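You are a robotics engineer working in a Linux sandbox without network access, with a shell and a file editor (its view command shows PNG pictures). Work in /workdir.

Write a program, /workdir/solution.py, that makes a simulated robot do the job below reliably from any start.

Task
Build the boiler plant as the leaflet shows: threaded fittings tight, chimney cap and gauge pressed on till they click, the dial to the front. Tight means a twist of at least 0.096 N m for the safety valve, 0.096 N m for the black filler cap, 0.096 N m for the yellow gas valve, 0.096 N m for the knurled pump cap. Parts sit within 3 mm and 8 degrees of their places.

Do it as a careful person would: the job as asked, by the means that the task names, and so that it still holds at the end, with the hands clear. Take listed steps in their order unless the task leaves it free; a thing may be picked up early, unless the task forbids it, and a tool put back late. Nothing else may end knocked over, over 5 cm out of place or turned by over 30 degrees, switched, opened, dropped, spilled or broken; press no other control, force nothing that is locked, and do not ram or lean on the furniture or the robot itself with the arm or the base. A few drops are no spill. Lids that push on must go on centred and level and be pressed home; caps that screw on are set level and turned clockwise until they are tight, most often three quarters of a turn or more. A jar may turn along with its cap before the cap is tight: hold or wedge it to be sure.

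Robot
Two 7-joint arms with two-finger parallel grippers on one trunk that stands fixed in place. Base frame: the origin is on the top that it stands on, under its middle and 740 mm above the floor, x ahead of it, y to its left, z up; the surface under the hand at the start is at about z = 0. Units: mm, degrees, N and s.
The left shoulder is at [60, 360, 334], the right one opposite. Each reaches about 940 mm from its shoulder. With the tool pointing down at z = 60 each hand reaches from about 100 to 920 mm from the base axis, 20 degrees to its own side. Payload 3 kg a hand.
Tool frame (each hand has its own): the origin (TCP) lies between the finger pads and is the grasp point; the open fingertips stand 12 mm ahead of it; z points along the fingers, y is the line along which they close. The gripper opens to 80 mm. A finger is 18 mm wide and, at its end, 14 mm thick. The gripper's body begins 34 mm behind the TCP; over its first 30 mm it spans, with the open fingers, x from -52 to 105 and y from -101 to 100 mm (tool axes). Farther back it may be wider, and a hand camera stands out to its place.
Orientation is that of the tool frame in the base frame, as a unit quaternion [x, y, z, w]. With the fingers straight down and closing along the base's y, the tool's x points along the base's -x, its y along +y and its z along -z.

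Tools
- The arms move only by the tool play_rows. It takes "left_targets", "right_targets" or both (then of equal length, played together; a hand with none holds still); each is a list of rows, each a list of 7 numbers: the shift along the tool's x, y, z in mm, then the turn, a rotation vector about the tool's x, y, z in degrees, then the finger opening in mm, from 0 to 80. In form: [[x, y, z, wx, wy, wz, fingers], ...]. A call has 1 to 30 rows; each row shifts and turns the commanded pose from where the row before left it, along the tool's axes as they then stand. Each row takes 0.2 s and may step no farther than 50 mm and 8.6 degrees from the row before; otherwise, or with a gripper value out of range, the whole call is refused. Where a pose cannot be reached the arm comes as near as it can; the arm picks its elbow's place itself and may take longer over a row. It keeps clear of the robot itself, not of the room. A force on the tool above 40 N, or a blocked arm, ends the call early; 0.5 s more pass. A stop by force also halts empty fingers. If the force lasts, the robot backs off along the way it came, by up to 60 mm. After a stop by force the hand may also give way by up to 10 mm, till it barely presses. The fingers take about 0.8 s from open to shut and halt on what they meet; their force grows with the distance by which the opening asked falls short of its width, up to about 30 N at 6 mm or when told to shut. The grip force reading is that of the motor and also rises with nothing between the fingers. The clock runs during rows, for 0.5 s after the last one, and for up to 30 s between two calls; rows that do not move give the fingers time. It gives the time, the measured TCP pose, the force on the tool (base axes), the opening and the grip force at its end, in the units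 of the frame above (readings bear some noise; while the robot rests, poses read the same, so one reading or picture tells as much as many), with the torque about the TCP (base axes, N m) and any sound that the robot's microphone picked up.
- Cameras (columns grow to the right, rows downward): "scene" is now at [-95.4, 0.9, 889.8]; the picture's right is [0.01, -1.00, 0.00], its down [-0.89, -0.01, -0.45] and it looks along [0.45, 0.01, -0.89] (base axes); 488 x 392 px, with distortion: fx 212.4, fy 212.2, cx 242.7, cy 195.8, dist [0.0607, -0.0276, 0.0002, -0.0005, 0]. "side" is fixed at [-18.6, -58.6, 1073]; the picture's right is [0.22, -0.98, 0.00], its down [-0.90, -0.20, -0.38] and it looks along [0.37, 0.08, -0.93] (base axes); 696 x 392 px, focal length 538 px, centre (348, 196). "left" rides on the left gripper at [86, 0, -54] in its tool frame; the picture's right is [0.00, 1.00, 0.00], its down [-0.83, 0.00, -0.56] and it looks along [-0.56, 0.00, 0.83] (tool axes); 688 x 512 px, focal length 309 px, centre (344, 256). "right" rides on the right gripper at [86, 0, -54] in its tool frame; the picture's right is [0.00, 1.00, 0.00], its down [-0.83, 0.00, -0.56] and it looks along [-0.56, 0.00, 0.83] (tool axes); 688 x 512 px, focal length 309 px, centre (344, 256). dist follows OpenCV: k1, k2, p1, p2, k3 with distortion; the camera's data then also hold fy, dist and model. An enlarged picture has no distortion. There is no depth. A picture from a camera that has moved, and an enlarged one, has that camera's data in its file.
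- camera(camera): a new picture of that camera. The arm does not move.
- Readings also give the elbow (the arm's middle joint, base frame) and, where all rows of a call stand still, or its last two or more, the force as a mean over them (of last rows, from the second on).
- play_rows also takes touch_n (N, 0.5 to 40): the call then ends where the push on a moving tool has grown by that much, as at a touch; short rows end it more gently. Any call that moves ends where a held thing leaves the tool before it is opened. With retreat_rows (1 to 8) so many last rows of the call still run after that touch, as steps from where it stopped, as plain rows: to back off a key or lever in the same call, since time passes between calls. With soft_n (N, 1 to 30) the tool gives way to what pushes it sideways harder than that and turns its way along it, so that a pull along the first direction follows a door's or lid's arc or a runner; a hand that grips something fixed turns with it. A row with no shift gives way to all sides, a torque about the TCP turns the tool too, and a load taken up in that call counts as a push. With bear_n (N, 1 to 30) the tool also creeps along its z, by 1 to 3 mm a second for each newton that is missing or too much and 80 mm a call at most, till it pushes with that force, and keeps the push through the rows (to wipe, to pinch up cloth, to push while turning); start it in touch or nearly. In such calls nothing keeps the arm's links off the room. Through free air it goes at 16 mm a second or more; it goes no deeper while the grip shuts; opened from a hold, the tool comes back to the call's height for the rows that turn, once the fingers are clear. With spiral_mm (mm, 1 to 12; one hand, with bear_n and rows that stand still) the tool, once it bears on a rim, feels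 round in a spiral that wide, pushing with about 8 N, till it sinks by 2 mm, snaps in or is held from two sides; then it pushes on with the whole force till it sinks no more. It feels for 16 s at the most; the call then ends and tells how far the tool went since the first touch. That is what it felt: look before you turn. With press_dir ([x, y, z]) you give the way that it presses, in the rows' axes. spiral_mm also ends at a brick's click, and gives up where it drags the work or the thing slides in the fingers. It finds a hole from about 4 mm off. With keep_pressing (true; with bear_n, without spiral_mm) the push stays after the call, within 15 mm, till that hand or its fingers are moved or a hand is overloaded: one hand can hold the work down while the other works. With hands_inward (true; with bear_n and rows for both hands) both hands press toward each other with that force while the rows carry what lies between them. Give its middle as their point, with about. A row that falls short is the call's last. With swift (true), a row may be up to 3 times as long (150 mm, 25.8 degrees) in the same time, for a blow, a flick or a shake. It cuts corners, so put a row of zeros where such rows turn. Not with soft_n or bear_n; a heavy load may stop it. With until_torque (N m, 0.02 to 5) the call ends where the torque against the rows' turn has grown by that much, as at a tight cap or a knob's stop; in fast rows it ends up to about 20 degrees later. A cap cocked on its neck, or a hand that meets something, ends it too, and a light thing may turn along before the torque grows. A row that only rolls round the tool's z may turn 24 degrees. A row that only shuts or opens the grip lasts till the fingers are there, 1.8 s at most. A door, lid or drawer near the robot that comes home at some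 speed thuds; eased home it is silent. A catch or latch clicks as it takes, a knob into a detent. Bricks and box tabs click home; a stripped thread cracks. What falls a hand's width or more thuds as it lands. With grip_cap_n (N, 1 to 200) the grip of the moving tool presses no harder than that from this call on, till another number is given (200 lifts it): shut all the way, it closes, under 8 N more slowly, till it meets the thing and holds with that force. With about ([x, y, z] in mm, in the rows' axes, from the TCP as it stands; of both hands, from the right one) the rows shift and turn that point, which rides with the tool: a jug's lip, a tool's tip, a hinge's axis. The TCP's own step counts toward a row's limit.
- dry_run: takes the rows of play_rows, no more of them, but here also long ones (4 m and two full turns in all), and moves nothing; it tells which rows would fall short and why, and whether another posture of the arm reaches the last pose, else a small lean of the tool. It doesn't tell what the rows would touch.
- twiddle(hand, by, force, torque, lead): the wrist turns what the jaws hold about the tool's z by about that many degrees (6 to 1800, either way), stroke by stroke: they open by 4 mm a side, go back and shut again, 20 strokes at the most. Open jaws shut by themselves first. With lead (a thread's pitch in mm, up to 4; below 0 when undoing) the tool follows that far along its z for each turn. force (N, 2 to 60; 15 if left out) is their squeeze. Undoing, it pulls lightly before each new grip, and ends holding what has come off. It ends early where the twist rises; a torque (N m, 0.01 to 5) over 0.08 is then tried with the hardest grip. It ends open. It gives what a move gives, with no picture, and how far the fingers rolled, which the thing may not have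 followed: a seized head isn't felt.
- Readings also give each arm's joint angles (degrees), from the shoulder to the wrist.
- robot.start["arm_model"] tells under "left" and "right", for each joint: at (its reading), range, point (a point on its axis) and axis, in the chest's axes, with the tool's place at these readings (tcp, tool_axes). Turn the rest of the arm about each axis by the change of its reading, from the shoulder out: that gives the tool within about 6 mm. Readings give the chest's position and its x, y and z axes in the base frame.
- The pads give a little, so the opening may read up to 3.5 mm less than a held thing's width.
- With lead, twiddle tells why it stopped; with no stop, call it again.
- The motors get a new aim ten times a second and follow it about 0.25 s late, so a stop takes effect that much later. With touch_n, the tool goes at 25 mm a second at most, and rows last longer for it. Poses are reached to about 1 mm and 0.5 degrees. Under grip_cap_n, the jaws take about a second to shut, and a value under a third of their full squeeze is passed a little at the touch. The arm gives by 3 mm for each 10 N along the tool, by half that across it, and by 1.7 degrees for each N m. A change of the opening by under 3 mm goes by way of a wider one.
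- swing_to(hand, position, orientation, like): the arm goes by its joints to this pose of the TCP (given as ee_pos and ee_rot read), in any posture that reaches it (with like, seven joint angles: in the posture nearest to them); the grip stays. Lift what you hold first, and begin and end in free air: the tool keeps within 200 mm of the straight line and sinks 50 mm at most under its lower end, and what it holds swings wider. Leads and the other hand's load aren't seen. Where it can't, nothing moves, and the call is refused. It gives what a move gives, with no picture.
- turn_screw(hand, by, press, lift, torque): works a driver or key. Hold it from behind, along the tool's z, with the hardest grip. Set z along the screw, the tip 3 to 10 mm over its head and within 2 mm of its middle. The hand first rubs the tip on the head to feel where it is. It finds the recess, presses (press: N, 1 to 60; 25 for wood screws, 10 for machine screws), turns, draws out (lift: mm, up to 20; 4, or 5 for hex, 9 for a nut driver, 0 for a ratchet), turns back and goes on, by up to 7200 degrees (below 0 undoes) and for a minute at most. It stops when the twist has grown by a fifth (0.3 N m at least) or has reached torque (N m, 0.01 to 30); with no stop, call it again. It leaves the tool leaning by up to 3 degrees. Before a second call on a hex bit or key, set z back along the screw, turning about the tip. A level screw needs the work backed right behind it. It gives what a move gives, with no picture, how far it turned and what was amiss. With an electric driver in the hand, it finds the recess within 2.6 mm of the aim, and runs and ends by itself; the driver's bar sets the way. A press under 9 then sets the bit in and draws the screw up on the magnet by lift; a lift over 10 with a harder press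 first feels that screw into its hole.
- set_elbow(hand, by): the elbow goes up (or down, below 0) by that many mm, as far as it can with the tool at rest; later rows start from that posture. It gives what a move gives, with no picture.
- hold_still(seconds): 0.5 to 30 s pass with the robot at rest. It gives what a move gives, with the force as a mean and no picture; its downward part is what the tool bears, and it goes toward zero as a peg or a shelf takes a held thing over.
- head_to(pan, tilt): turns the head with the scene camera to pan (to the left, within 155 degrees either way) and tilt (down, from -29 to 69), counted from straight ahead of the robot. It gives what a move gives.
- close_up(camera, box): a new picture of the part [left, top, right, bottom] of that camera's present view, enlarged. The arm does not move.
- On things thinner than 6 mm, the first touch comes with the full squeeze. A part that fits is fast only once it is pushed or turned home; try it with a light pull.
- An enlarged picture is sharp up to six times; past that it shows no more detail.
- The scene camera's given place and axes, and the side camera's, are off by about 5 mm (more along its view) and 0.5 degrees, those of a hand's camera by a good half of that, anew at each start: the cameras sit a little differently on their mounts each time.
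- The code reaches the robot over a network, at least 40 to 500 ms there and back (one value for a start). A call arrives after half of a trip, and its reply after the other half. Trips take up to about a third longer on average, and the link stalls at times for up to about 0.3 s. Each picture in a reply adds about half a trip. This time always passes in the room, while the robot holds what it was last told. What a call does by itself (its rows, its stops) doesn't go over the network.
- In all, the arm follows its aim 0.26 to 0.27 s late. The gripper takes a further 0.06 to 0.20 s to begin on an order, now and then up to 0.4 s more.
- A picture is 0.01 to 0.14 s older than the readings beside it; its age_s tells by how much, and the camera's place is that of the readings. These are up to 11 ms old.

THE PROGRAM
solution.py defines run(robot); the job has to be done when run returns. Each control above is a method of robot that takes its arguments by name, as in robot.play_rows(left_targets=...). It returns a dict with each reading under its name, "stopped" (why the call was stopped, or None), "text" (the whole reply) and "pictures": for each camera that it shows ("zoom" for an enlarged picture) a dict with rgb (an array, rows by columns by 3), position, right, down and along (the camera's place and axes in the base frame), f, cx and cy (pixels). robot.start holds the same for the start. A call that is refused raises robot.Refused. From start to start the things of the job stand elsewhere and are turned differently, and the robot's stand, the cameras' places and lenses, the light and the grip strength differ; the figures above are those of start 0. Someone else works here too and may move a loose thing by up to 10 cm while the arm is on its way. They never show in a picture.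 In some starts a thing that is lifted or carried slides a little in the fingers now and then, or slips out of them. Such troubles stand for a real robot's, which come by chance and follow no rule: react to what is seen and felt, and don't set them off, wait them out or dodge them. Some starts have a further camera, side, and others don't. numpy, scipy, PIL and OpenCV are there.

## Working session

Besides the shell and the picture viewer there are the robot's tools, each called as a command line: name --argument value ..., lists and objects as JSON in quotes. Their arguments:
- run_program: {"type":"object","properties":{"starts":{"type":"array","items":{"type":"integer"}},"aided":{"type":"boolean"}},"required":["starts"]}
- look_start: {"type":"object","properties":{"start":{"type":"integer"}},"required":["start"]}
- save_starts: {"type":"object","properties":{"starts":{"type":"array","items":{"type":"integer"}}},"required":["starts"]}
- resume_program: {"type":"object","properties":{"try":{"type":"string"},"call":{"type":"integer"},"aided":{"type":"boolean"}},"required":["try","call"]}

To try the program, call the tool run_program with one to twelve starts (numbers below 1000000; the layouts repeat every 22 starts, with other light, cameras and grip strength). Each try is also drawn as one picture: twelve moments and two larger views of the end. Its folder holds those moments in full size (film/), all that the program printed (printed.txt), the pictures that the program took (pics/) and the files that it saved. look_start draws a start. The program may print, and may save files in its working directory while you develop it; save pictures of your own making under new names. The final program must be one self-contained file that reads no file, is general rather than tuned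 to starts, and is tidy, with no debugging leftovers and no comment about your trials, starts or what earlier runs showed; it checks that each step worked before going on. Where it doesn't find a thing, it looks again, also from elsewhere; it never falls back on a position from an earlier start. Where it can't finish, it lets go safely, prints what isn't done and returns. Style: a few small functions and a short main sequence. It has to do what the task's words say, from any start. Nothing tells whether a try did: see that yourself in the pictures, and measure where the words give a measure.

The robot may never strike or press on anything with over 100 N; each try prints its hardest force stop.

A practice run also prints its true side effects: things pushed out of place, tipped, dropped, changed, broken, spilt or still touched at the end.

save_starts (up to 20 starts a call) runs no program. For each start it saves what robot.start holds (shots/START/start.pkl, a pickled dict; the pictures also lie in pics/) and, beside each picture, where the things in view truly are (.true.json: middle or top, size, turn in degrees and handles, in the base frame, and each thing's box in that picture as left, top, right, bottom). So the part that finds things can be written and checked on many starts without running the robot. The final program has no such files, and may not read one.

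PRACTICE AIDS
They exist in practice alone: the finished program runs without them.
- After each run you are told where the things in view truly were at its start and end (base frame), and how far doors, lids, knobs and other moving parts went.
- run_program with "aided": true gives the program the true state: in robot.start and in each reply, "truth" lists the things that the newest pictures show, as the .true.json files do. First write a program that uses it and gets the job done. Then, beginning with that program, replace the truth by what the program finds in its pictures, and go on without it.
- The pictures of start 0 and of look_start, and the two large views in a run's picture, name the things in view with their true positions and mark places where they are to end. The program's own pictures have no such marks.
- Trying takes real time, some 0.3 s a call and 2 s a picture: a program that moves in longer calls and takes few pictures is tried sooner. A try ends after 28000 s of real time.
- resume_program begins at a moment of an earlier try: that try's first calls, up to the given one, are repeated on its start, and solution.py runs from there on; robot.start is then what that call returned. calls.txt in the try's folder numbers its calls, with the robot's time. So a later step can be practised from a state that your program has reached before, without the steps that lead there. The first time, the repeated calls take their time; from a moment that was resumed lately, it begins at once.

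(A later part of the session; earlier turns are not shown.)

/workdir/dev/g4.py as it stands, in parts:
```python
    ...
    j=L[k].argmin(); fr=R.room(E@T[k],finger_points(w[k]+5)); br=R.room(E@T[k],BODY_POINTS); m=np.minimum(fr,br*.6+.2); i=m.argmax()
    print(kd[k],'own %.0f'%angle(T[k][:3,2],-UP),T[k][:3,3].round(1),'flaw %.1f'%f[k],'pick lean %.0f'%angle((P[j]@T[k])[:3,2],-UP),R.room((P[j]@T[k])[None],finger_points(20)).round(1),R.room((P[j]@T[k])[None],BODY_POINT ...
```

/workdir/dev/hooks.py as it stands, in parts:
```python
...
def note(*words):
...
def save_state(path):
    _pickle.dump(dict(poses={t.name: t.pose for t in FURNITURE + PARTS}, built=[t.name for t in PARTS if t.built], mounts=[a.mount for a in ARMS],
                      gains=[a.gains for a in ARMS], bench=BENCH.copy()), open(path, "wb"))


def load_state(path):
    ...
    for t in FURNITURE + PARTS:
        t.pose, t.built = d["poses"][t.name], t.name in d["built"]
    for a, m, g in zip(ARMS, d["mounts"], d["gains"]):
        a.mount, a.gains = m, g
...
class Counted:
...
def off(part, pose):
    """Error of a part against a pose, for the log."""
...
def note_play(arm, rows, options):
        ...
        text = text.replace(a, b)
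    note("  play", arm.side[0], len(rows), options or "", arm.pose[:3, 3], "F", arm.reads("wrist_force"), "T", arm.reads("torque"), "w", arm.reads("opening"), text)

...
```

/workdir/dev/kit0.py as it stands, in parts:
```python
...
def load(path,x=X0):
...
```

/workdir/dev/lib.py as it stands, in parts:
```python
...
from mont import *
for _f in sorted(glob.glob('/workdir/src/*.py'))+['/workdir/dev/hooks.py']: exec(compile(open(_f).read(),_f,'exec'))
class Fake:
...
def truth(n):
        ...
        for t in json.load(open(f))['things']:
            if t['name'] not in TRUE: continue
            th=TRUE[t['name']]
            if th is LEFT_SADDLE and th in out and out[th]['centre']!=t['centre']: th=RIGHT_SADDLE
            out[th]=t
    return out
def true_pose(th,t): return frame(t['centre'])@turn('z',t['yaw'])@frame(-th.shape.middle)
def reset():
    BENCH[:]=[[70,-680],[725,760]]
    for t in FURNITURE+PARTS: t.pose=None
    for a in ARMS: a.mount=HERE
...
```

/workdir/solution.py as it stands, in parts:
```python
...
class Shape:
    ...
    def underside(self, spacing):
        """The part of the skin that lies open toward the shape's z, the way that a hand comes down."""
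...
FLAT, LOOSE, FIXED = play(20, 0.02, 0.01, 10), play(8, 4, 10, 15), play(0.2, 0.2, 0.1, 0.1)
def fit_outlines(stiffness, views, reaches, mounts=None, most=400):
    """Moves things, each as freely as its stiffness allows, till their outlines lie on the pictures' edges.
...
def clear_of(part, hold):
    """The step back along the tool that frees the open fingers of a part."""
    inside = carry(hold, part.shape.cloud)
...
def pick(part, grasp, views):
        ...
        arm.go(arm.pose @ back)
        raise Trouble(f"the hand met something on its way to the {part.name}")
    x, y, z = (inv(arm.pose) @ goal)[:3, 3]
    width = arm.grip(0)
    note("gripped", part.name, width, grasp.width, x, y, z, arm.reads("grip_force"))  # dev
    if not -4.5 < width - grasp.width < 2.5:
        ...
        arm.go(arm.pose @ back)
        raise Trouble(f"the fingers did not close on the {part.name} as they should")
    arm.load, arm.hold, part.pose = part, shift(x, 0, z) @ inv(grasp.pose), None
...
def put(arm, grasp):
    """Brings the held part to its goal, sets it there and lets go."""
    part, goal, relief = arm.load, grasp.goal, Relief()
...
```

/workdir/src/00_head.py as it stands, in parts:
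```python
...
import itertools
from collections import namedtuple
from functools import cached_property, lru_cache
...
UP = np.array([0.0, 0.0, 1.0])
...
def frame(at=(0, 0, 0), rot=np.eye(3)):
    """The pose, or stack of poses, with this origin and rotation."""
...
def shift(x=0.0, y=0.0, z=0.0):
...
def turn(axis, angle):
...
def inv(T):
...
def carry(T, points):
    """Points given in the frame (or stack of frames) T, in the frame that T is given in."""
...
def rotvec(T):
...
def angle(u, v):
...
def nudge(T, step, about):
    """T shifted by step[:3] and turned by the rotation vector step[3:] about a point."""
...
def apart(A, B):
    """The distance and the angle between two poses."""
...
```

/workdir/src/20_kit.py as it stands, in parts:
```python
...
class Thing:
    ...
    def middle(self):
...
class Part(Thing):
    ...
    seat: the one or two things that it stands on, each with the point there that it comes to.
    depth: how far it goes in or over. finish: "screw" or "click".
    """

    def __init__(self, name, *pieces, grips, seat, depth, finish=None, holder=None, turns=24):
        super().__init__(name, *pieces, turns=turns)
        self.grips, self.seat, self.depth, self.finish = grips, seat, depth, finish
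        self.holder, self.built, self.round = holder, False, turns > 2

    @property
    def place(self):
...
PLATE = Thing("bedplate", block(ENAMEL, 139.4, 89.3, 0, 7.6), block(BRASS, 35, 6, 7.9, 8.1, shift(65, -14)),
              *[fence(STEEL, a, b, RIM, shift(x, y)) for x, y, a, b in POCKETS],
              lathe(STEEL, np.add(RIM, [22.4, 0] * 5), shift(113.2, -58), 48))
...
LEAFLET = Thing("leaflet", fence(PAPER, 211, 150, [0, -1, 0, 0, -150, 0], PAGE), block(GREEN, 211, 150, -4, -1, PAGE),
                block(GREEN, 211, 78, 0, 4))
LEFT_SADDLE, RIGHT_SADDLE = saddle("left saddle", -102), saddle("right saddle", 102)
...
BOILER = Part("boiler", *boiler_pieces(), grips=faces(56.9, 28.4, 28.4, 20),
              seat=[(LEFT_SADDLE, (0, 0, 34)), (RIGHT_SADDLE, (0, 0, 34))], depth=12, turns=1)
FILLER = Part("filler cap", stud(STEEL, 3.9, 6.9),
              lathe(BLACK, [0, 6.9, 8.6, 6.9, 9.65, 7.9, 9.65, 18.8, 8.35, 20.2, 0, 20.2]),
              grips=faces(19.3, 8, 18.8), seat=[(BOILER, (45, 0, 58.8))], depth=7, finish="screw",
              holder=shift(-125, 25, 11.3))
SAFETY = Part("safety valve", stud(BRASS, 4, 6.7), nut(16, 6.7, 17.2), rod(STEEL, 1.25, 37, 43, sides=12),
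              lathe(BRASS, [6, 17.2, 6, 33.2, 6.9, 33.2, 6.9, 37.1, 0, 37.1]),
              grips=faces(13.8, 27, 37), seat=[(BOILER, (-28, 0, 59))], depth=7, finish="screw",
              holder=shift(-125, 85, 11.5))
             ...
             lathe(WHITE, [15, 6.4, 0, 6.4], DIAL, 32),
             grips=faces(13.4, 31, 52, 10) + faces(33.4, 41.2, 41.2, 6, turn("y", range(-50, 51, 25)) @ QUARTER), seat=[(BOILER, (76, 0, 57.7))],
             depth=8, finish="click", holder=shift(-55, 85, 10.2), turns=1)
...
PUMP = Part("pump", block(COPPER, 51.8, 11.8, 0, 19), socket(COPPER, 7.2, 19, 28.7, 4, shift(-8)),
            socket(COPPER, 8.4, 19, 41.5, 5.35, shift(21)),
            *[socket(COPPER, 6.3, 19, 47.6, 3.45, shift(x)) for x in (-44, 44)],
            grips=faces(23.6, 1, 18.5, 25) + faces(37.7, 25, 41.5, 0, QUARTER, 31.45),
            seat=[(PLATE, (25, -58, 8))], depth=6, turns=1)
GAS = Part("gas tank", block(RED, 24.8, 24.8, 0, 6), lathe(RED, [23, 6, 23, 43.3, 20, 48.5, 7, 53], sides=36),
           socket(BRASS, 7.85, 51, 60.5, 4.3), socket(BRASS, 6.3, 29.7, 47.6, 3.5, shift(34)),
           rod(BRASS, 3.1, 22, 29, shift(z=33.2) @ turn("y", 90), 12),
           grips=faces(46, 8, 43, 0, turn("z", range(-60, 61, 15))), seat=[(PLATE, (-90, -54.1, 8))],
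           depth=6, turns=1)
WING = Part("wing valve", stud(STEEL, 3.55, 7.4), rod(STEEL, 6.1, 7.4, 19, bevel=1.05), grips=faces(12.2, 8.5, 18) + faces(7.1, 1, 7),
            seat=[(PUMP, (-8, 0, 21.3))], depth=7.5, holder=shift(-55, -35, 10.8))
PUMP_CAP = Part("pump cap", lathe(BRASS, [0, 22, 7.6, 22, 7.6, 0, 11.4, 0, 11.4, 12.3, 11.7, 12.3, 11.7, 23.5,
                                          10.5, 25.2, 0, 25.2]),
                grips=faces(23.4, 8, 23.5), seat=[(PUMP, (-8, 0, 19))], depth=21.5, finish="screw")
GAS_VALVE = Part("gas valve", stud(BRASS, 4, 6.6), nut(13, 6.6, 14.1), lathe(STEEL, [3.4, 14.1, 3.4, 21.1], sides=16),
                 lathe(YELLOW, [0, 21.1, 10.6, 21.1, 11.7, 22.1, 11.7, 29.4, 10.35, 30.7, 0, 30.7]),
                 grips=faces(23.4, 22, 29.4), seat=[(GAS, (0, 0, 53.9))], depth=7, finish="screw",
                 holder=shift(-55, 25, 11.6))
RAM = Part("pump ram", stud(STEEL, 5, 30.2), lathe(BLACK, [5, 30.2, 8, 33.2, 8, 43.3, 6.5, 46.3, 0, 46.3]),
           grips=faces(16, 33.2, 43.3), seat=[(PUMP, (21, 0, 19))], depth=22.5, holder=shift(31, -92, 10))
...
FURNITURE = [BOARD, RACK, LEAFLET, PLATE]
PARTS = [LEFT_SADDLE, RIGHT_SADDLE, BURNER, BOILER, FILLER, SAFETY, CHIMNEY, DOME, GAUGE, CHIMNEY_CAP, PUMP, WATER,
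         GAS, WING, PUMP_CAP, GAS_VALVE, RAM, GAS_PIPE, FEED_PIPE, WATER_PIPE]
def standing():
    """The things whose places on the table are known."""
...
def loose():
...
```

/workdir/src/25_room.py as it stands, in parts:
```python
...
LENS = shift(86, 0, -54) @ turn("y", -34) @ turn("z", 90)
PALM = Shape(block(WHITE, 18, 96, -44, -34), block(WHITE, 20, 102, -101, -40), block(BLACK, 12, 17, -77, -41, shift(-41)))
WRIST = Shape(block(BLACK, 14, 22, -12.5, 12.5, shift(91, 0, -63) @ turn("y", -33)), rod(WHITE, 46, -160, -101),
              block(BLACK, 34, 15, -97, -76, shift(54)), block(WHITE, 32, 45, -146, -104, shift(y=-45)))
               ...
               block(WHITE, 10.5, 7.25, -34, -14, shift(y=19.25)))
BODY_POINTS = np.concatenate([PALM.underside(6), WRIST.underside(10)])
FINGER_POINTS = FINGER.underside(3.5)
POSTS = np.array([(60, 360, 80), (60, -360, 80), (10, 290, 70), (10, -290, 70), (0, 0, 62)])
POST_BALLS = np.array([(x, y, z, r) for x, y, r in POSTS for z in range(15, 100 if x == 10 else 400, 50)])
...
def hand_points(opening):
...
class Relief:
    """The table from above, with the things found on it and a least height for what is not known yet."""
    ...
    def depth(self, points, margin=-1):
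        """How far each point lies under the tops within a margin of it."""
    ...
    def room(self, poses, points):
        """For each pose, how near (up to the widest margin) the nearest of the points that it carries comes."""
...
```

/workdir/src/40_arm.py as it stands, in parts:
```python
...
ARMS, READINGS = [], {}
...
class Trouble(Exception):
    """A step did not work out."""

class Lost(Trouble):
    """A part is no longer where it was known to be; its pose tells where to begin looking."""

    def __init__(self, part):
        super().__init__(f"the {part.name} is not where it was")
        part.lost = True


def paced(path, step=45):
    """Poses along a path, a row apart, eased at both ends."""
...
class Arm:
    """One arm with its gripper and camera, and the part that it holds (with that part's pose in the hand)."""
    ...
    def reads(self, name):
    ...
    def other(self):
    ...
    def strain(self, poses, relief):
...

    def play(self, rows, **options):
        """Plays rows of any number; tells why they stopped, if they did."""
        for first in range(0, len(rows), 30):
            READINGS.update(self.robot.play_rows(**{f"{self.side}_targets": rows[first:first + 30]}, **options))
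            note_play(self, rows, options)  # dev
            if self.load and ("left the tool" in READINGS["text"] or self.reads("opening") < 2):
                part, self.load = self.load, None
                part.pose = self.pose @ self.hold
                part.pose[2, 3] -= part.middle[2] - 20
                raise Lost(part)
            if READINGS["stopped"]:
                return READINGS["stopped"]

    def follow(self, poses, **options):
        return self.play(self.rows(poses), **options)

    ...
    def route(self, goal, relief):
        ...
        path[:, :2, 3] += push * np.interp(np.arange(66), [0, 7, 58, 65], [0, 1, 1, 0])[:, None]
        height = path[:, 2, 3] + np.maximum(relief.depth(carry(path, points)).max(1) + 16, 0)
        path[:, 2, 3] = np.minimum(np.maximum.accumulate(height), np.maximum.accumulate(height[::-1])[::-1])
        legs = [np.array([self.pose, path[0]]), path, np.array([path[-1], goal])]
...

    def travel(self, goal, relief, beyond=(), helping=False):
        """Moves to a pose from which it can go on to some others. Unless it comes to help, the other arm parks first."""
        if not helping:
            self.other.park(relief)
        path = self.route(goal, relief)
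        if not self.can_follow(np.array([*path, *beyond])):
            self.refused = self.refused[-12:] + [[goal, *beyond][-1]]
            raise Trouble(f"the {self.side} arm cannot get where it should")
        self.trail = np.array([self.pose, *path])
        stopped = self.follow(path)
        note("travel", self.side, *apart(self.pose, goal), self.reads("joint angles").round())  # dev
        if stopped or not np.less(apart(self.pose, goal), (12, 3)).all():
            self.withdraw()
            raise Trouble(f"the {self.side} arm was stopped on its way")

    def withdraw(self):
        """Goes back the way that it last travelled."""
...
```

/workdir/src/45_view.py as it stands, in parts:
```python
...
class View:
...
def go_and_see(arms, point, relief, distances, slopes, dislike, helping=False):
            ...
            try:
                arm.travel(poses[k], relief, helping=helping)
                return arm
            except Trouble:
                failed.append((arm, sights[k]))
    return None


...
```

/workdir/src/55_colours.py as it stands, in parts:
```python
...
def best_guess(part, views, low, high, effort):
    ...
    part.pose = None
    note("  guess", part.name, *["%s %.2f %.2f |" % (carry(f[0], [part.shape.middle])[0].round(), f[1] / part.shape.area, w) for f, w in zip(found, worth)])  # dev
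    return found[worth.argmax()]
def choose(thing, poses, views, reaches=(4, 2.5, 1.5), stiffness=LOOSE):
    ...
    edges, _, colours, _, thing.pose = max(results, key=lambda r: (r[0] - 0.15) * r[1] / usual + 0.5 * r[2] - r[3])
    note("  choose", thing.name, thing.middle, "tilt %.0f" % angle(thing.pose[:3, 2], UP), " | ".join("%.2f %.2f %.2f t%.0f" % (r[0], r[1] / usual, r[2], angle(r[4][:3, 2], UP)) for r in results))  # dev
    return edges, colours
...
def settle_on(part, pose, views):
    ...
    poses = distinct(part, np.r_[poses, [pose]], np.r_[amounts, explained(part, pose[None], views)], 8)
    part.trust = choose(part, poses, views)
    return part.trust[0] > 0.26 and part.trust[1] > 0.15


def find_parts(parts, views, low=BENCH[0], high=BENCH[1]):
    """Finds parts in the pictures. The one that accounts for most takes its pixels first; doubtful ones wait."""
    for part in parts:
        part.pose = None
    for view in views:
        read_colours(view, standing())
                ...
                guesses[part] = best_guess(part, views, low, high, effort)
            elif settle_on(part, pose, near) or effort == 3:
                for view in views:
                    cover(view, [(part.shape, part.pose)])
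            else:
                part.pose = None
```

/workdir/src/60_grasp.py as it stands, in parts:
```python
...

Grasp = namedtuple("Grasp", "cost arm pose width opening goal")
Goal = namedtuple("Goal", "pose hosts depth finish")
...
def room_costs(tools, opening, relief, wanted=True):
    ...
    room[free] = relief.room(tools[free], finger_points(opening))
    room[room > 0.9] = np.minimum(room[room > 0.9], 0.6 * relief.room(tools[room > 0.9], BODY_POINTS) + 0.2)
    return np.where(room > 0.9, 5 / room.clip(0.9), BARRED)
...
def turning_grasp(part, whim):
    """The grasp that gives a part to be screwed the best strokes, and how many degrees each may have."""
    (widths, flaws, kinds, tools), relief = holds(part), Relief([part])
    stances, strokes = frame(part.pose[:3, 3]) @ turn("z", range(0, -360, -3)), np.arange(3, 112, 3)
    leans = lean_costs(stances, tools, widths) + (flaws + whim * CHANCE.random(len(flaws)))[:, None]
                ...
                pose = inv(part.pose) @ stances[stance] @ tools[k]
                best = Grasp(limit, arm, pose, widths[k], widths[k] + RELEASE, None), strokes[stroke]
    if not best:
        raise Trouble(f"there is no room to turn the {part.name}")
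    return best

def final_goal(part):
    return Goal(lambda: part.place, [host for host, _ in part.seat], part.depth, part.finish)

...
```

```bash
cd /workdir && tail -1 runs/017_start0/log.txt | cut -c1-30; grep -h "lowered pump ram\|placed pump ram" runs/015_start9/log.txt; python3 - <<'EOF'
p='src/40_arm.py'; s=open(p).read()
a=s.index('class Lost'); b=s.index('def paced')
s=s[:a]+'''class Lost(Trouble):
    """A thing is no longer where it was known to be; its pose tells where to begin looking."""

    def __init__(self, thing):
        super().__init__(f"the {thing.name} is not where it was")
        self.thing = thing


'''+s[b:]
a=s.index('    def play(self'); b=s.index('    def follow')
s=s[:a]+'''    def play(self, rows, **options):
        """Plays rows of any number; tells why they stopped, if they did."""
        for first in range(0, len(rows), 30):
            READINGS.update(self.robot.play_rows(**{f"{self.side}_targets": rows[first:first + 30]}, **options))
            note_play(self, rows, options)  # dev
            part = self.load
            if part and part.finish == "click" and "snap" in READINGS["text"]:
                part.fast = True
            if part and self.reads("opening") < 2:
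                self.load, part.pose = None, self.pose @ self.hold
                raise Lost(part)
            if READINGS["stopped"]:
                return READINGS["stopped"]

'''+s[b:]
a=s.index('    def travel'); b=s.index('    def withdraw')
s=s[:a]+'''    def travel(self, goal, relief, beyond=(), helping=False):
        """Moves to a pose, if it can go on from there to some others. Unless it comes to help, the other arm parks."""
        if not helping:
            self.other.park(relief)
        path = self.route(goal, relief)
        if self.can_follow(np.array([*path, *beyond])):
            self.trail = np.array([self.pose, *path])
            stopped = self.follow(path)
            note("travel", self.side, *apart(self.pose, goal), self.reads("joint angles").round())  # dev
            if not stopped and np.less(apart(self.pose, goal), (12, 3)).all():
                return True
            self.withdraw()
        self.refused = self.refused[-12:] + [[goal, *beyond][-1]]
        return False

'''+s[b:]
s=s.replace('''        height = path[:, 2, 3] + np.maximum(relief.depth(carry(path, points)).max(1) + 16, 0)
''','''        moved = carry(path, points)
        height = path[:, 2, 3] + np.maximum(relief.depth(moved) + 16, (30 if self.load else 80) - moved[..., 2]).max(1).clip(0)
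''')
open(p,'w').write(s)

p='src/45_view.py'; s=open(p).read()
s=s.replace('''            try:
                arm.travel(poses[k], relief, helping=helping)
                return arm
            except Trouble:
                failed.append((arm, sights[k]))
''','''            if arm.travel(poses[k], relief, helping=helping):
                return arm
            failed.append((arm, sights[k]))
''')
s+='''

def look_at(point, radius, without, count=2):
    """Enlarged pictures of a point from several sides."""
    views = []
    for _ in range(count):
        views += close_look(point, radius, [view.eye for view in views], without)
    return views
'''
open(p,'w').write(s)

p='src/25_room.py'; s=open(p).read()
s=s.replace('''BODY_POINTS = np.concatenate([PALM.underside(6), WRIST.underside(10)])
''','''BODY_POINTS = np.concatenate([PALM.underside(6), WRIST.underside(10)])
SWEPT_POINTS = np.concatenate([BODY_POINTS, PALM.underside(14) - 40 * UP, WRIST.underside(16) - 40 * UP])
''')
open(p,'w').write(s)
p='src/60_grasp.py'; s=open(p).read()
s=s.replace('relief.room(tools[room > 0.9], BODY_POINTS)','relief.room(tools[room > 0.9], SWEPT_POINTS)')
s=s.replace('''Grasp = namedtuple("Grasp", "cost arm pose width opening goal")''','''Grasp = namedtuple("Grasp", "cost arm pose width opening goal stroke", defaults=[None, 0])''')
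s=s.replace('''                best = Grasp(limit, arm, pose, widths[k], widths[k] + RELEASE, None), strokes[stroke]
    if not best:
        raise Trouble(f"there is no room to turn the {part.name}")
''','''                best = Grasp(limit, arm, pose, widths[k], widths[k] + RELEASE, stroke=strokes[stroke])
''')
s=s.replace('''"""The grasp that gives a part to be screwed the best strokes, and how many degrees each may have."""''','''"""The grasp that gives a part on its thread the longest and safest strokes."""''')
s=s.replace('''stances, strokes = frame(part.pose[:3, 3]) @ turn(''','''stances, strokes = shift(*part.pose[:2, 3], part.place[2, 3]) @ turn(''')
s=s.replace('''    return Goal(lambda: part.place, [host for host, _ in part.seat], part.depth, part.finish)''','''    return Goal(lambda: shift(z=part.thread) @ part.place, part.hosts, part.depth - part.thread, part.finish)''')
open(p,'w').write(s)

p='src/20_kit.py'; s=open(p).read()
s=s.replace('''    depth: how far it goes in or over. finish: "screw" or "click".
''','''    depth: how far it goes in or over, and thread: how much of that by turning. finish: "screw" or "click".
''')
s=s.replace('''depth, finish=None, holder=None, turns=24):''','''depth, thread=0, finish=None, holder=None, turns=24):''')
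s=s.replace('''        self.grips, self.seat, self.depth, self.finish = grips, seat, depth, finish
        self.holder, self.built, self.round = holder, False, turns > 2
''','''        self.grips, self.seat, self.depth, self.thread, self.finish = grips, seat, depth, thread, finish
        self.holder, self.hosts, self.round = holder, [host for host, _ in seat], turns > 2
        self.built = self.fast = False
''')
s=s.replace('(45, 0, 58.8))], depth=7, finish','(45, 0, 58.8))], depth=7, thread=2.6, finish')
s=s.replace('(-28, 0, 59))], depth=7, finish','(-28, 0, 59))], depth=7, thread=2.8, finish')
s=s.replace('(-8, 0, 19))], depth=21.5, finish','(-8, 0, 19))], depth=21.5, thread=4.7, finish')
s=s.replace('(0, 0, 53.9))], depth=7, finish','(0, 0, 53.9))], depth=7, thread=2.8, finish')
s=s.replace('(76, 0, 57.7))','(76, 0, 57.3))').replace('(-8, 0, 21.3))], depth=7.5','(-8, 0, 20.7))], depth=8')
open(p,'w').write(s)

p='src/55_colours.py'; s=open(p).read()
s=s.replace('''    part.trust = choose(part, poses, views)
    return part.trust[0] > 0.26 and part.trust[1] > 0.15
''','''    edges, colours = choose(part, poses, views)
    part.trust = edges, colours  # dev
    return edges > 0.26 and colours > 0.15
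''')
s=s.replace('''    """Finds parts in the pictures. The one that accounts for most takes its pixels first; doubtful ones wait."""
    for part in parts:
        part.pose = None
''','''    """Finds parts in the pictures; tells whether all are sure. What accounts for most takes its pixels first."""
    sure = []
    for part in parts:
        part.pose = None
''')
s=s.replace('''            elif settle_on(part, pose, near) or effort == 3:
                for view in views:
                    cover(view, [(part.shape, part.pose)])
            else:
                part.pose = None
''','''                continue
            sure += [part] * int(settle_on(part, pose, near))
            if part in sure or effort == 3:
                for view in views:
                    cover(view, [(part.shape, part.pose)])
            else:
                part.pose = None
    return len(sure) == len(parts)
''')
open(p,'w').write(s)
EOF
cat > src/70_skills.py <<'EOF'


# ---------------------------------------------------------------- taking, setting and fastening parts

SEATED = play(1.5, 0.5, 0.4, 1)
STILL, TIGHT = [[0.0] * 7], 0.15


def sits(part, views):
    """Whether the pictures show a part at its place, or on its thread above it. If so, it is given that pose."""
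    believed, fits = part.pose, []
    if not all(host is PLATE or host.built for host in part.hosts) or apart(believed, part.place)[0] > 10:
        return False
    for part.pose in (believed, nearest_twin(part, shift(z=part.thread * (not part.fast)) @ part.place, believed)):
        support = fit_outlines({part: play(2, 2, 2, 3), **dict.fromkeys(part.hosts, SEATED)}, views, (3, 2, 1))
        fits.append((support[part][0], part.pose))
    support, pose = max(fits, key=lambda fit: fit[0])
    error = inv(nearest_twin(part, part.place, pose)) @ pose
    (x, y, z), turned = error[:3, 3], rotvec(error) * [1, 1, not part.round]
    good = support > 0.25 and np.hypot(x, y) < 2.2 and -2.5 < z < 2.2 + part.thread and np.linalg.norm(turned) < 5
    note("sits" if good else "SITS NOT", part.name, support, error[:3, 3], turned)  # dev
    part.pose = pose if good else believed
    return good


def nearest_twin(part, pose, to):
    twins = pose @ part.twins
    return twins[apart(twins, to)[1].argmin()]


def settle(part, views):
    """Settles the pose of a loose part from close pictures of it."""
    expected, part.pose = part.pose, None
    for view in views:
        read_colours(view, standing())
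    if not views or not settle_on(part, expected, views):
        part.pose = expected
        raise Lost(part)
    if angle(part.pose[:3, 2], UP) < 4:
        part.pose = frame(part.middle) @ turn("z", rotvec(part.pose)[2]) @ frame(-part.shape.middle)
        fit_outlines({part: play(3, 3, 0.3, 10)}, views, (2, 1))
    note("inspect", part.name, "%.2f %.2f" % part.trust, part.middle.round(), "tilt %.0f" % angle(part.pose[:3, 2], UP), off(part, expected))  # dev


def clear_of(part, hold):
    """The step back along the tool that frees the open fingers of a part."""
    inside = carry(hold, part.shape.cloud)
    return shift(z=inside[abs(inside[:, 0]) < 15, 2].min() - 22)


def come_over(part, choose_grasp, whim):
    """Brings a hand over a part, set for the first chosen grasp that its arm can get to; none if there is none."""
    for more in range(5):
        grasp = choose_grasp(part, whim + more)
        if not grasp:
            break
        note("PLAN", part.name, grasp.cost, grasp.arm.side, grasp.width, grasp.opening, grasp.pose[:3, 3], "lean %.0f" % angle((part.pose @ grasp.pose)[:3, 2], -UP), [h.name for h in grasp.goal.hosts] if grasp.goal else grasp.stroke)  # dev
        grasp.arm.opening, tool = grasp.opening, part.pose @ grasp.pose
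        if grasp.arm.travel(tool @ clear_of(part, inv(grasp.pose)), Relief(), [tool]):
            return grasp
    return None


def take_hold(part, grasp, views):
    """Makes sure that the part is still under the hand, and closes the fingers on it."""
    arm, back, expected = grasp.arm, clear_of(part, inv(grasp.pose)), part.pose
    view, near = View(arm, part.middle, part.shape.radius + 12), play(3, 1, 1, 0.1 if part.round else 3)
    support, length = fit_outlines({part: near}, [view], (3, 1.5))[part]
    note("hover", part.name, support, length, off(part, expected))  # dev
    if support < 0.17 and length > 20:
        part.pose = expected
        raise Lost(part)
    fit_outlines({part: near}, views + [view], (2, 1))
    goal = part.pose @ grasp.pose
    arm.go(goal @ back @ shift(z=6), 5)
    if arm.go(goal, 5, touch_n=5) and apart(arm.pose, goal)[0] > 3:
        arm.go(arm.pose @ back)
        raise Trouble(f"the hand met something on its way to the {part.name}")
    x, y, z = (inv(arm.pose) @ goal)[:3, 3]
    width, arm.hold = arm.grip(0), shift(x, 0, z) @ inv(grasp.pose)
    note("gripped", part.name, width, grasp.width, x, y, z, arm.reads("grip_force"))  # dev
    if not -4.5 < width - grasp.width < 2.5:
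        let_go(arm, part, max(grasp.opening, min(width + 6, 80)))
        raise Trouble(f"the fingers did not close on the {part.name} as they should")


def let_go(arm, part, opening):
    arm.load = None
    arm.grip(opening)
    arm.go(arm.pose @ clear_of(part, arm.hold), 10)


def lift(arm, part):
    """Lifts the held part, unless it turns out to be fast to something."""
    start, arm.origin, arm.load, part.pose = arm.pose, part.pose, part, None
    if arm.go(shift(z=25) @ start, 5, touch_n=3 if part.finish else 12):
        arm.go(start, 5)
        part.pose, part.fast = arm.origin, part.finish == "click" and apart(arm.origin, part.place)[0] < 3
        let_go(arm, part, arm.reads("opening") + RELEASE + 1)
        raise Trouble(f"the {part.name} does not come away")
    part.fast = False


def sight_load(arm, goal, helped, reaches):
    """Finds how the held part lies in the hand, where it may have slid, and where its hosts are."""
    part, expected = arm.load, arm.pose @ arm.hold
    centre = (goal.pose()[:3, 3] + UP * goal.depth + carry(expected, [part.shape.middle])[0]) / 2
    views = [View(each, centre, part.shape.radius + 25) for each in ([arm, arm.other] if helped else [arm])]
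    before = {host: host.pose for host in goal.hosts}  # dev
    in_hand, fits = play((3, 0.4), 3, (1.5, 6), 2, arm.pose), []
    for down, swing in itertools.product((0, 7, 14), (0, -14, 14)):
        part.pose = shift(z=-down) @ arm.pose @ turn("y", swing) @ arm.hold
        fits.append((fit_outlines({part: in_hand}, views, reaches, most=200)[part][0] - 0.004 * (down + abs(swing)), part.pose))
        if fits[0][0] > 0.42 or len(reaches) < 3:
            break
    part.pose = max(fits, key=lambda fit: fit[0])[1]
    support = fit_outlines({part: in_hand, **dict.fromkeys(goal.hosts, SEATED)}, views, reaches)
    note("sight", part.name, "%.2f %d" % support[part], len(views), len(fits), (inv(arm.pose) @ part.pose @ inv(expected) @ arm.pose)[:3, 3], rotvec(inv(arm.pose) @ part.pose @ inv(expected) @ arm.pose), *["| %.2f %s" % (support[h][0], off(h, before[h])) for h in goal.hosts])  # dev
    arm.hold, part.pose = inv(arm.pose) @ part.pose if support[part][0] > 0.17 else arm.hold, None
    for host in goal.hosts:
        if support[host][0] < 0.17 and support[host][1] > 40:
            raise Lost(host)


def bring(arm, goal):
    """Brings the held part over a goal; returns the tool's pose as a function of the part's height over it."""
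    part, relief = arm.load, Relief()
    twists = turn("z", range(0, 360, 5)) if part.round else part.twins
    for _ in range(3):
        tools = goal.pose() @ twists @ inv(arm.hold)
        costs = room_costs(tools, arm.reads("opening") + RELEASE, relief) + arm.strain(tools, relief)[1] + 5 * abs(tools[:, 2, 1])
        twist = twists[with_room_to_turn(costs, goal).argmin()]

        def above(height):
            return shift(z=height) @ goal.pose() @ twist @ inv(arm.hold)

        if arm.travel(above(goal.depth + 22), relief, [above(0)]):
            return above
    raise Trouble(f"the {arm.side} arm cannot bring the {part.name} where it should")


def line_up(arm, goal, above):
    """Brings the held part right over its goal, as both hands' cameras see it."""
    arm.go(above(goal.depth + 12), 4, touch_n=4)
    mouth = goal.pose()[:3, 3] + UP * (goal.depth + 3)
    helped = close_look(mouth, arm.load.shape.radius + 25, [(arm.pose @ LENS)[:3, 3]], arms=[arm.other],
                        targets=mouth + np.outer([0, 15], UP))
    try:
        sight_load(arm, goal, helped, (6, 3, 1.5, 1))
        arm.go(above(goal.depth + 5), 4)
        sight_load(arm, goal, helped, (2, 1))
    finally:
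        if helped:
            arm.other.withdraw()
    if Relief().room(above(0)[None], hand_points(arm.reads("opening")))[0] < 0:
        raise Trouble(f"the {arm.load.name} has slid too far in the fingers")
    arm.go(above(goal.depth + 1.5), 3)


def insert(arm, goal, above):
    """Lowers the held part into or onto its goal, feeling for it if need be; tells whether it went home."""
    part = arm.load
    arm.go(above(-2), 2, touch_n=5)
    down = (-arm.pose[2, :3]).tolist()
    note("lowered", part.name, (arm.pose - above(0))[:3, 3])  # dev
    if (arm.pose - above(0))[2, 3] > 2:
        arm.play(STILL * 10, bear_n=8, spiral_mm=3, press_dir=down)
        note("spiral", part.name, (arm.pose - above(0))[:3, 3])  # dev
    home = (arm.pose - above(0))[2, 3] < 2.2
    if home and goal.finish == "click":
        for force in (10, 16, 24):
            if force == 10 or not part.fast:
                arm.play(STILL * 6, bear_n=force, press_dir=down)
        return part.fast
    if home and goal.finish == "screw":
        arm.follow(arc(arm.pose, goal.pose()[:3, 3], 15), until_torque=0.1)
    return home or part.fast


def put(arm, goal):
    """Brings the held part to its goal, sets it there and lets go."""
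    part, above = arm.load, bring(arm, goal)
    if goal.hosts:
        for _ in range(3):
            line_up(arm, goal, above)
            if insert(arm, goal, above):
                break
            arm.go(shift(z=goal.depth + 16) @ arm.pose, 5)
        else:
            raise Trouble(f"the {part.name} does not go home")
    else:
        arm.go(above(-5), 3, touch_n=3)
    part.pose = arm.pose @ arm.hold
    let_go(arm, part, arm.reads("opening") + RELEASE + 1)


def arc(pose, centre, degrees):
    """Poses, a row apart, that turn a pose clockwise about the upright through a point."""
    return nudge(pose, np.outer(np.linspace(0, -degrees, int(abs(degrees) / 7.5) + 2)[1:], [0, 0, 0, 0, 0, 1]), centre)


def twist(arm, centre):
    """The torque (N m) against a clockwise turn about the upright through a point, as a mean of readings."""
    torques = []
    for _ in range(5):
        READINGS.update(arm.robot.hold_still(seconds=0.5))
        torques.append(arm.reads("torque") + np.cross(arm.pose[:3, 3] - centre, arm.reads("wrist_force")) / 1000)
    return np.mean(torques, axis=0)[2]


def tighten(part, views, whim):
    """Turns a part on its thread, stroke by stroke, till it is tight."""
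    grasp = come_over(part, turning_grasp, whim)
    if not grasp:
        raise Trouble(f"there is no room to turn the {part.name}")
    take_hold(part, grasp, views)
    arm, centre = grasp.arm, part.pose[:3, 3]
    start = part.pose @ grasp.pose
    for number in range(1800 // grasp.stroke):
        before = arm.pose
        stopped = arm.follow(arc(arm.pose, centre, grasp.stroke), until_torque=0.1)
        turned = rotvec(before @ inv(arm.pose))[2]
        note("stroke", number, turned, "T", arm.reads("torque")[2], "F", arm.reads("wrist_force"), stopped and twist(arm, centre))  # dev
        if stopped and EXPERIMENT(arm, part, centre):
            break
        arm.grip(grasp.opening)
        arm.follow(arc(nudge(start, [0, 0, 0, 0, 0, -turned], centre), centre, -turned))
        arm.grip(0)
    part.fast = True
    let_go(arm, part, grasp.opening)
EOF
cat > src/90_main.py <<'EOF'


# ---------------------------------------------------------------- the job

SURVEY_POINTS = np.array([(230, -430, 0), (490, -400, 0), (440, -130, 0), (220, -150, 0),
                          (220, 150, 0), (440, 130, 0), (490, 430, 0), (230, 470, 0)])


def survey_table():
    return survey(SURVEY_POINTS, 100, [290, 340], [52, 62], 2)


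def find_everything():
    """Finds the boards, the leaflet and the bedplate from high up, then the parts from nearer."""
    views = survey(np.array([(360, 270, 0), (360, -270, 0)]), 280, [420, 480], [55, 65, 75], 3)
    find_furniture(views)
    views += survey_table()
    for view in views:
        read_colours(view, [])
    LEAFLET.pose = improve(LEAFLET, LEAFLET.pose[None], views, [8, 15, 0, 0, 0, 2])[0][0]
    fit_outlines(dict.fromkeys(FURNITURE, FLAT), views, [8, 4, 2], play(3, 3, 0.3, 0.3), 200)
    find_parts(PARTS, views)


def search(part):
    """Looks for a part round where it last was, then for all loose parts on the whole table."""
    spot, part.pose, part.built = part.middle * [1, 1, 0], None, False
    views = survey([spot], 85, [250, 300], [50, 62, 74], 5)
    if not views or not find_parts([part], views, spot[:2] - 150, spot[:2] + 150):
        find_parts([each for each in PARTS if not each.built], views + survey_table())
    note("SEARCHED", part.name, spot.round(), part.middle.round(), "%.2f %.2f" % part.trust)  # dev


def check_plant():
    """Finds the bedplate anew, with what is built on it, and unticks the parts that no longer sit right."""
    built, before = [part for part in PARTS if part.built], PLATE.pose
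    views = survey([PLATE.middle + 30 * UP], 85, [290, 340], [45, 60], 4)
    if fit_outlines({PLATE: FLAT}, views, (6, 3, 1.5))[PLATE][0] < 0.27:
        find_plate(views)
    for part in built:
        part.pose = PLATE.pose @ inv(before) @ part.pose
    note("CHECK plate", off(PLATE, before))  # dev
    for part in built:
        if not (part is WING and PUMP_CAP.built or sits(part, views)):
            part.built = sits(part, look_at(part.middle, part.shape.radius + 18, [part]))


def move(part, views, choose_grasp, whim):
    """Takes a loose part where the chosen grasp leads; tells whether there was one."""
    settle(part, views)
    grasp = come_over(part, choose_grasp, whim)
    if grasp:
        take_hold(part, grasp, views)
        lift(grasp.arm, part)
        put(grasp.arm, grasp.goal)
    return grasp


def advance(part, setbacks):
    """Looks at a part and does what is due: ticks it off, tightens it or moves it. Returns what is in its way."""
    views = look_at(part.middle, part.shape.radius + 18, [part])
    if not sits(part, views) or part.finish == "click" and not part.fast:
        if not move(part, views, grasp_aside if setbacks % 4 == 3 else next_grasp, setbacks):
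            near = sorted(loose(), key=lambda each: np.linalg.norm(each.middle - part.middle) - each.shape.radius)
            return [each for each in near if each is not part][setbacks % 3:][:1]
    elif part.finish == "screw" and not part.fast:
        tighten(part, views, setbacks)
    else:
        part.built = True
    return []


def set_back():
    """Sets a part that is still held down again where it was taken from."""
    for arm in ARMS:
        if arm.load:
            put(arm, Goal(lambda: arm.origin, [], 8, None))


def attempt(step, *arguments):
    """Runs a step; after trouble, frees the hands and finds what has gone astray. Tells whether all went well."""
    try:
        step(*arguments)
        return True
    except Trouble as trouble:
        note("TROUBLE", trouble)  # dev
        lost = [trouble.thing] if isinstance(trouble, Lost) else []
    try:
        set_back()
    except Lost as trouble:
        lost.append(trouble.thing)
    if lost:
        check_plant()
    for thing in lost:
        if thing in PARTS and not thing.built:
            search(thing)
    return False


def set_aside(part, whim):
    if not move(part, look_at(part.middle, part.shape.radius + 18, [part]), grasp_aside, whim):
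        raise Trouble(f"the {part.name} cannot be moved aside")


def clear_away(parts):
    """Moves these parts out of the way; one that resists is tried again after the others."""
    for whim in range(3):
        parts = [part for part in parts if not attempt(set_aside, part, whim)]


def build_step(part, tries):
    blockers = advance(part, max(tries - 2, 0))
    clear_away(blockers)


def build():
    """Fits the parts in the leaflet's order, till a last look at the whole finds each in its place."""
    tries = Counter()
    clear_away([part for part in PARTS if in_the_way(part)])
    while not all(part.built for part in PARTS):
        part = next(part for part in PARTS if not part.built)
        if tries[part] > 14:
            raise Trouble(f"the {part.name} could not be fitted")
        attempt(build_step, part, tries[part])
        tries[part] += 1
        checkpoint(part)  # dev
        if all(part.built for part in PARTS):
            check_plant()


def run(robot):
    robot = Counted(robot)  # dev
    READINGS.update(robot.start)
    ARMS[:] = [Arm(robot, "left"), Arm(robot, "right")]
    try:
        if not resume(robot):  # dev
            find_everything()
            checkpoint(None)  # dev
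        build()
    except (Trouble, robot.Refused) as trouble:
        print("Stopped:", trouble)
        with suppress(Trouble, robot.Refused):
            set_back()
    for arm in ARMS:
        with suppress(Trouble, robot.Refused):
            arm.park(Relief(floor=85))
    undone = [part.name for part in PARTS if not part.built]
    print("Not done: " + ", ".join(undone) if undone else "The boiler plant is built.")
EOF
sed -i 's/^from collections import namedtuple/from collections import Counter, namedtuple\nfrom contextlib import suppress/' src/00_head.py
python3 - <<'EOF'
p='/workdir/dev/hooks.py'; s=open(p).read()
s=s.replace('built=[t.name for t in PARTS if t.built],','built=[t.name for t in PARTS if t.built], fast=[t.name for t in PARTS if t.fast],')
s=s.replace('''        t.pose, t.built = d["poses"][t.name], t.name in d["built"]
''','''        t.pose, t.built, t.fast = d["poses"][t.name], t.name in d["built"], t.name in d.get("fast", [])
''')
s+='''

def checkpoint(part):
    _os.makedirs("states", exist_ok=True)
    count = getattr(ARMS[0].robot, "count", 0)
    save_state("states/%d.pkl" % count)
    note("CHECKPOINT", count, part and part.name, part and part.built)


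def resume(robot):
    """Dev: /workdir/resume.txt names a state file for resumed tries; /workdir/skip skips the survey where it is known."""
    n = int(_os.getcwd().split("start")[-1].split("_")[0])
    if robot.start["time"] > 1:
        path = [l.strip() for l in open("/workdir/resume.txt") if f"start{n}/" in l][-1]
        robot.count = int(path.split("/")[-1][:-4])
        load_state("/workdir/" + path)
        for a in ARMS:
            a.opening = float(a.reads("opening"))
        return True
    if _os.path.exists("/workdir/skip") and _os.path.exists(f"/workdir/data/state{n}.pkl"):
        load_state(f"/workdir/data/state{n}.pkl")
        return True
    return False
'''
open(p,'w').write(s)
EOF
cat > dev/m_t1.py <<'EOF'


def EXPERIMENT(arm, part, centre):
    if twist(arm, centre) < 0.05:
        return False
    for k in range(14):
        before = arm.pose
        arm.follow(arc(arm.pose, centre, 3))
        note("more", rotvec(before @ inv(arm.pose))[2], "torque %.3f" % twist(arm, centre))
    arm.grip(arm.reads("opening") + 6)
    note("open", "torque %.3f" % twist(arm, centre))
    return True


def run(robot):
    robot = Counted(robot)
    n = int(_os.getcwd().split("start")[-1])
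    READINGS.update(robot.start)
    ARMS[:] = [Arm(robot, "left"), Arm(robot, "right")]
    load_state(f"/workdir/data/state{n}.pkl")
    base = [LEFT_SADDLE, RIGHT_SADDLE, BOILER]
    todo = {3: base + [FILLER], 9: [PUMP, WING, PUMP_CAP, RAM], 10: [GAS, GAS_VALVE], 0: base + [SAFETY]}[n]
    for part in todo:
        for tries in range(6):
            if not part.built:
                attempt(build_step, part, tries)
                checkpoint(part)
        if not part.built:
            return
EOF
cat > build.sh <<'EOF'
#!/bin/bash
# build.sh [extra file]: dev build with hooks; build.sh final: tidy build
cd /workdir
if [ "$1" = final ]; then cat src/*.py | python3 dev/strip.py > solution.py
else cat src/*.py dev/hooks.py $1 > solution.py; fi
python3 -m py_compile solution.py && wc -l solution.py
EOF
cat > dev/strip.py <<'EOF'
import sys
out, dedent = [], None
for l in sys.stdin.read().split("\n"):
    ind = len(l) - len(l.lstrip())
    if dedent is not None and l.strip() and ind <= dedent: dedent = None
    if l.endswith("# dev"):
        if l.split("  # dev")[0].rstrip().endswith(":"): dedent = ind
        continue
    out.append(l[4:] if dedent is not None else l)
print("\n".join(out), end="")
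EOF
./build.sh dev/m_t1.py; python3 -m pyflakes solution.py 2>/dev/null | head
```

```text
[ 423 cpu  20 t 516.6] placed 
[ 255 cpu   7 t 195.7] lowered pump ram [-0.83 -1.15  0.41]
[ 258 cpu   7 t 198.5] placed pump ram 0.49 d[-0.08  0.52  0.46] tilt 0.2 yaw -0.3
1938 solution.py
```

run_program --starts '[3,9,10,0]'

```text
start 3: the program ran to its end; ended at 791 s after 391 calls; force stops 0; side effects: none; picture: runs/018_start3/film.png
truly, at the start (base frame, mm): boiler bedplate middle [380.0, -50.0, 7.0], turned -90.0 degrees; ceramic burner middle [295.0, 434.0, 26.0], turned 144.0 degrees; boiler saddle middle [194.0, 190.0, 23.0], turned 65.0 degrees; boiler saddle middle [138.0, 66.0, 23.0], turned -68.0 degrees; copper boiler middle [482.0, 316.0, 47.0], turned -77.0 degrees; steam dome middle [419.0, -523.0, 15.0], turned -149.0 degrees; black chimney middle [274.0, 154.0, 40.0], turned -80.0 degrees; red gas tank middle [215.0, -43.0, 31.0], turned 126.0 degrees; blue water tank middle [193.0, 264.0, 29.0], turned -135.0 degrees; hand pump middle [354.0, 263.0, 34.0], turned 83.0 degrees; wing valve middle [605.0, -411.0, 6.0], turned -47.0 degrees; pump ram middle [416.0, -262.0, 34.0], turned -175.0 degrees; yellow gas pipe middle [217.0, -130.0, 21.0], turned 141.0 degrees; white feed pipe middle [510.0, -308.0, 31.0], turned -122.0 degrees; blue water pipe middle [560.0, -462.0, 21.0], turned -157.0 degrees; safety valve middle [491.0, -490.0, 22.0], turned 66.0 degrees
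truly, at the end (base frame, mm): boiler bedplate middle [380.0, -50.0, 7.0], turned -90.0 degrees; ceramic burner middle [296.0, 435.0, 25.0], turned 144.0 degrees; boiler saddle middle [425.0, 52.0, 31.0], turned -90.0 degrees; boiler saddle middle [425.0, -152.0, 31.0], turned -90.0 degrees; copper boiler middle [416.0, -50.0, 79.0], turned -90.0 degrees; steam dome middle [419.0, -523.0, 15.0], turned -149.0 degrees; black chimney middle [274.0, 154.0, 40.0], turned -80.0 degrees; red gas tank middle [215.0, -43.0, 31.0], turned 126.0 degrees; blue water tank middle [193.0, 264.0, 29.0], turned -135.0 degrees; hand pump middle [354.0, 263.0, 34.0], turned 83.0 degrees; wing valve middle [605.0, -411.0, 6.0], turned -47.0 degrees; pump ram middle [416.0, -260.0, 34.0], turned -176.0 degrees; yellow gas pipe middle [217.0, -130.0, 21.0], turned 141.0 degrees; white feed pipe middle [510.0, -307.0, 31.0], turned -123.0 degrees; blue water pipe middle [560.0, -462.0, 21.0], turned -157.0 degrees; safety valve middle [491.0, -490.0, 22.0], turned 66.0 degrees

start 9: the program ran to its end; ended at 427 s after 228 calls; force stops 0; side effects: none; picture: runs/018_start9/film.png
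truly, at the start (base frame, mm): boiler bedplate middle [380.0, 150.0, 7.0], turned -90.0 degrees; ceramic burner middle [149.0, 553.0, 24.0], turned -104.0 degrees; boiler saddle middle [246.0, 190.0, 23.0], turned -18.0 degrees; boiler saddle middle [222.0, 350.0, 33.0], turned 100.0 degrees; copper boiler middle [479.0, 472.0, 47.0], turned -78.0 degrees; steam dome middle [208.0, 49.0, 15.0], turned -83.0 degrees; black chimney middle [300.0, 339.0, 40.0], turned 17.0 degrees; red gas tank middle [201.0, 310.0, 31.0], turned 45.0 degrees; blue water tank middle [580.0, 497.0, 24.0], turned -162.0 degrees; hand pump middle [309.0, 556.0, 34.0], turned -143.0 degrees; pump ram middle [144.0, -140.0, 24.0], turned -172.0 degrees; yellow gas pipe middle [381.0, -142.0, 31.0], turned -28.0 degrees; white feed pipe middle [488.0, -285.0, 21.0], turned 39.0 degrees; blue water pipe middle [572.0, -110.0, 21.0], turned 77.0 degrees; safety valve middle [461.0, 138.0, 30.0], turned -80.0 degrees; black filler cap middle [256.0, -179.0, 19.0], turned -162.0 degrees
truly, at the end (base frame, mm): boiler bedplate middle [380.0, 150.0, 7.0], turned -90.0 degrees; ceramic burner middle [149.0, 553.0, 24.0], turned -104.0 degrees; boiler saddle middle [246.0, 190.0, 23.0], turned -18.0 degrees; boiler saddle middle [222.0, 350.0, 33.0], turned 100.0 degrees; copper boiler middle [479.0, 472.0, 47.0], turned -78.0 degrees; steam dome middle [208.0, 49.0, 15.0], turned -83.0 degrees; black chimney middle [300.0, 339.0, 40.0], turned 17.0 degrees; red gas tank middle [201.0, 310.0, 31.0], turned 45.0 degrees; blue water tank middle [580.0, 497.0, 24.0], turned -162.0 degrees; hand pump middle [322.0, 125.0, 32.0], turned -90.0 degrees; wing valve middle [328.0, -196.0, 21.0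], turned -62.0 degrees; pump ram middle [144.0, -140.0, 24.0], turned -172.0 degrees; yellow gas pipe middle [381.0, -142.0, 31.0], turned -28.0 degrees; white feed pipe middle [488.0, -285.0, 21.0], turned 39.0 degrees; blue water pipe middle [572.0, -110.0, 21.0], turned 77.0 degrees; safety valve middle [461.0, 138.0, 30.0], turned -80.0 degrees

start 10: the program ran to its end; ended at 389 s after 203 calls; force stops 0; side effects: none; picture: runs/018_start10/film.png
truly, at the start (base frame, mm): boiler bedplate middle [380.0, 50.0, 7.0], turned -90.0 degrees; ceramic burner middle [328.0, 381.0, 34.0], turned -78.0 degrees; boiler saddle middle [201.0, 404.0, 33.0], turned 41.0 degrees; boiler saddle middle [203.0, 319.0, 31.0], turned -105.0 degrees; copper boiler middle [479.0, 372.0, 47.0], turned -78.0 degrees; steam dome middle [347.0, -413.0, 15.0], turned -23.0 degrees; black chimney middle [311.0, 218.0, 40.0], turned 59.0 degrees; red gas tank middle [150.0, 88.0, 31.0], turned 177.0 degrees; blue water tank middle [209.0, 167.0, 24.0], turned -146.0 degrees; hand pump middle [405.0, 402.0, 34.0], turned -78.0 degrees; wing valve middle [231.0, -5.0, 10.0], turned -52.0 degrees; pump ram middle [418.0, -415.0, 24.0], turned -19.0 degrees; yellow gas pipe middle [444.0, -206.0, 31.0], turned 98.0 degrees; white feed pipe middle [181.0, -262.0, 21.0], turned -86.0 degrees; blue water pipe middle [192.0, -333.0, 7.0], turned -138.0 degrees; safety valve middle [363.0, 70.0, 30.0], turned 137.0 degrees
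truly, at the end (base frame, mm): boiler bedplate middle [380.0, 50.0, 7.0], turned -90.0 degrees; ceramic burner middle [328.0, 381.0, 34.0], turned -78.0 degrees; boiler saddle middle [201.0, 404.0, 33.0], turned 41.0 degrees; boiler saddle middle [203.0, 319.0, 31.0], turned -105.0 degrees; copper boiler middle [479.0, 372.0, 47.0], turned -78.0 degrees; steam dome middle [347.0, -413.0, 15.0], turned -23.0 degrees; black chimney middle [311.0, 218.0, 40.0], turned 59.0 degrees; red gas tank middle [326.0, 132.0, 39.0], turned -89.0 degrees; blue water tank middle [209.0, 167.0, 24.0], turned -146.0 degrees; hand pump middle [405.0, 402.0, 34.0], turned -78.0 degrees; wing valve middle [231.0, -5.0, 10.0], turned -52.0 degrees; pump ram middle [418.0, -415.0, 24.0], turned -19.0 degrees; yellow gas pipe middle [444.0, -206.0, 31.0], turned 98.0 degrees; white feed pipe middle [181.0, -262.0, 21.0], turned -86.0 degrees; blue water pipe middle [192.0, -333.0, 7.0], turned -138.0 degrees; safety valve middle [363.0, 70.0, 30.0], turned 137.0 degrees

start 0: the program ran to its end; ended at 672 s after 341 calls; force stops 0; side effects: none; picture: runs/018_start0/film.png
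truly, at the start (base frame, mm): boiler bedplate middle [380.0, 0.0, 7.0], turned -90.0 degrees; ceramic burner middle [328.0, 331.0, 34.0], turned -78.0 degrees; boiler saddle middle [209.0, 385.0, 33.0], turned -59.0 degrees; boiler saddle middle [161.0, 154.0, 23.0], turned 131.0 degrees; copper boiler middle [479.0, 322.0, 47.0], turned -78.0 degrees; steam dome middle [154.0, -150.0, 15.0], turned 99.0 degrees; black chimney middle [270.0, 191.0, 40.0], turned -78.0 degrees; red gas tank middle [355.0, 454.0, 31.0], turned -19.0 degrees; blue water tank middle [167.0, 248.0, 24.0], turned -126.0 degrees; hand pump middle [405.0, 352.0, 34.0], turned -78.0 degrees; wing valve middle [177.0, -283.0, 10.0], turned -138.0 degrees; pump ram middle [387.0, -352.0, 34.0], turned -9.0 degrees; yellow gas pipe middle [351.0, 123.0, 15.0], turned 99.0 degrees; white feed pipe middle [501.0, -32.0, 21.0], turned -104.0 degrees; blue water pipe middle [486.0, -315.0, 20.0], turned 166.0 degrees; safety valve middle [379.0, -473.0, 22.0], turned -77.0 degrees
truly, at the end (base frame, mm): boiler bedplate middle [380.0, 0.0, 7.0], turned -90.0 degrees; ceramic burner middle [199.0, -59.0, 24.0], turned 0.0 degrees; boiler saddle middle [425.0, 102.0, 31.0], turned 90.0 degrees; boiler saddle middle [425.0, -103.0, 31.0], turned 90.0 degrees; copper boiler middle [415.0, -1.0, 79.0], turned -90.0 degrees; steam dome middle [154.0, -150.0, 15.0], turned 99.0 degrees; black chimney middle [270.0, 191.0, 40.0], turned -78.0 degrees; red gas tank middle [355.0, 454.0, 31.0], turned -19.0 degrees; blue water tank middle [167.0, 248.0, 24.0], turned -126.0 degrees; hand pump middle [405.0, 352.0, 34.0], turned -78.0 degrees; wing valve middle [177.0, -283.0, 10.0], turned -138.0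 degrees; pump ram middle [387.0, -352.0, 34.0], turned -9.0 degrees; yellow gas pipe middle [351.0, 124.0, 15.0], turned 98.0 degrees; white feed pipe middle [501.0, -32.0, 21.0], turned -104.0 degrees; blue water pipe middle [486.0, -315.0, 20.0], turned 166.0 degrees; safety valve middle [424.0, 27.0, 123.0], turned 60.0 degrees
```

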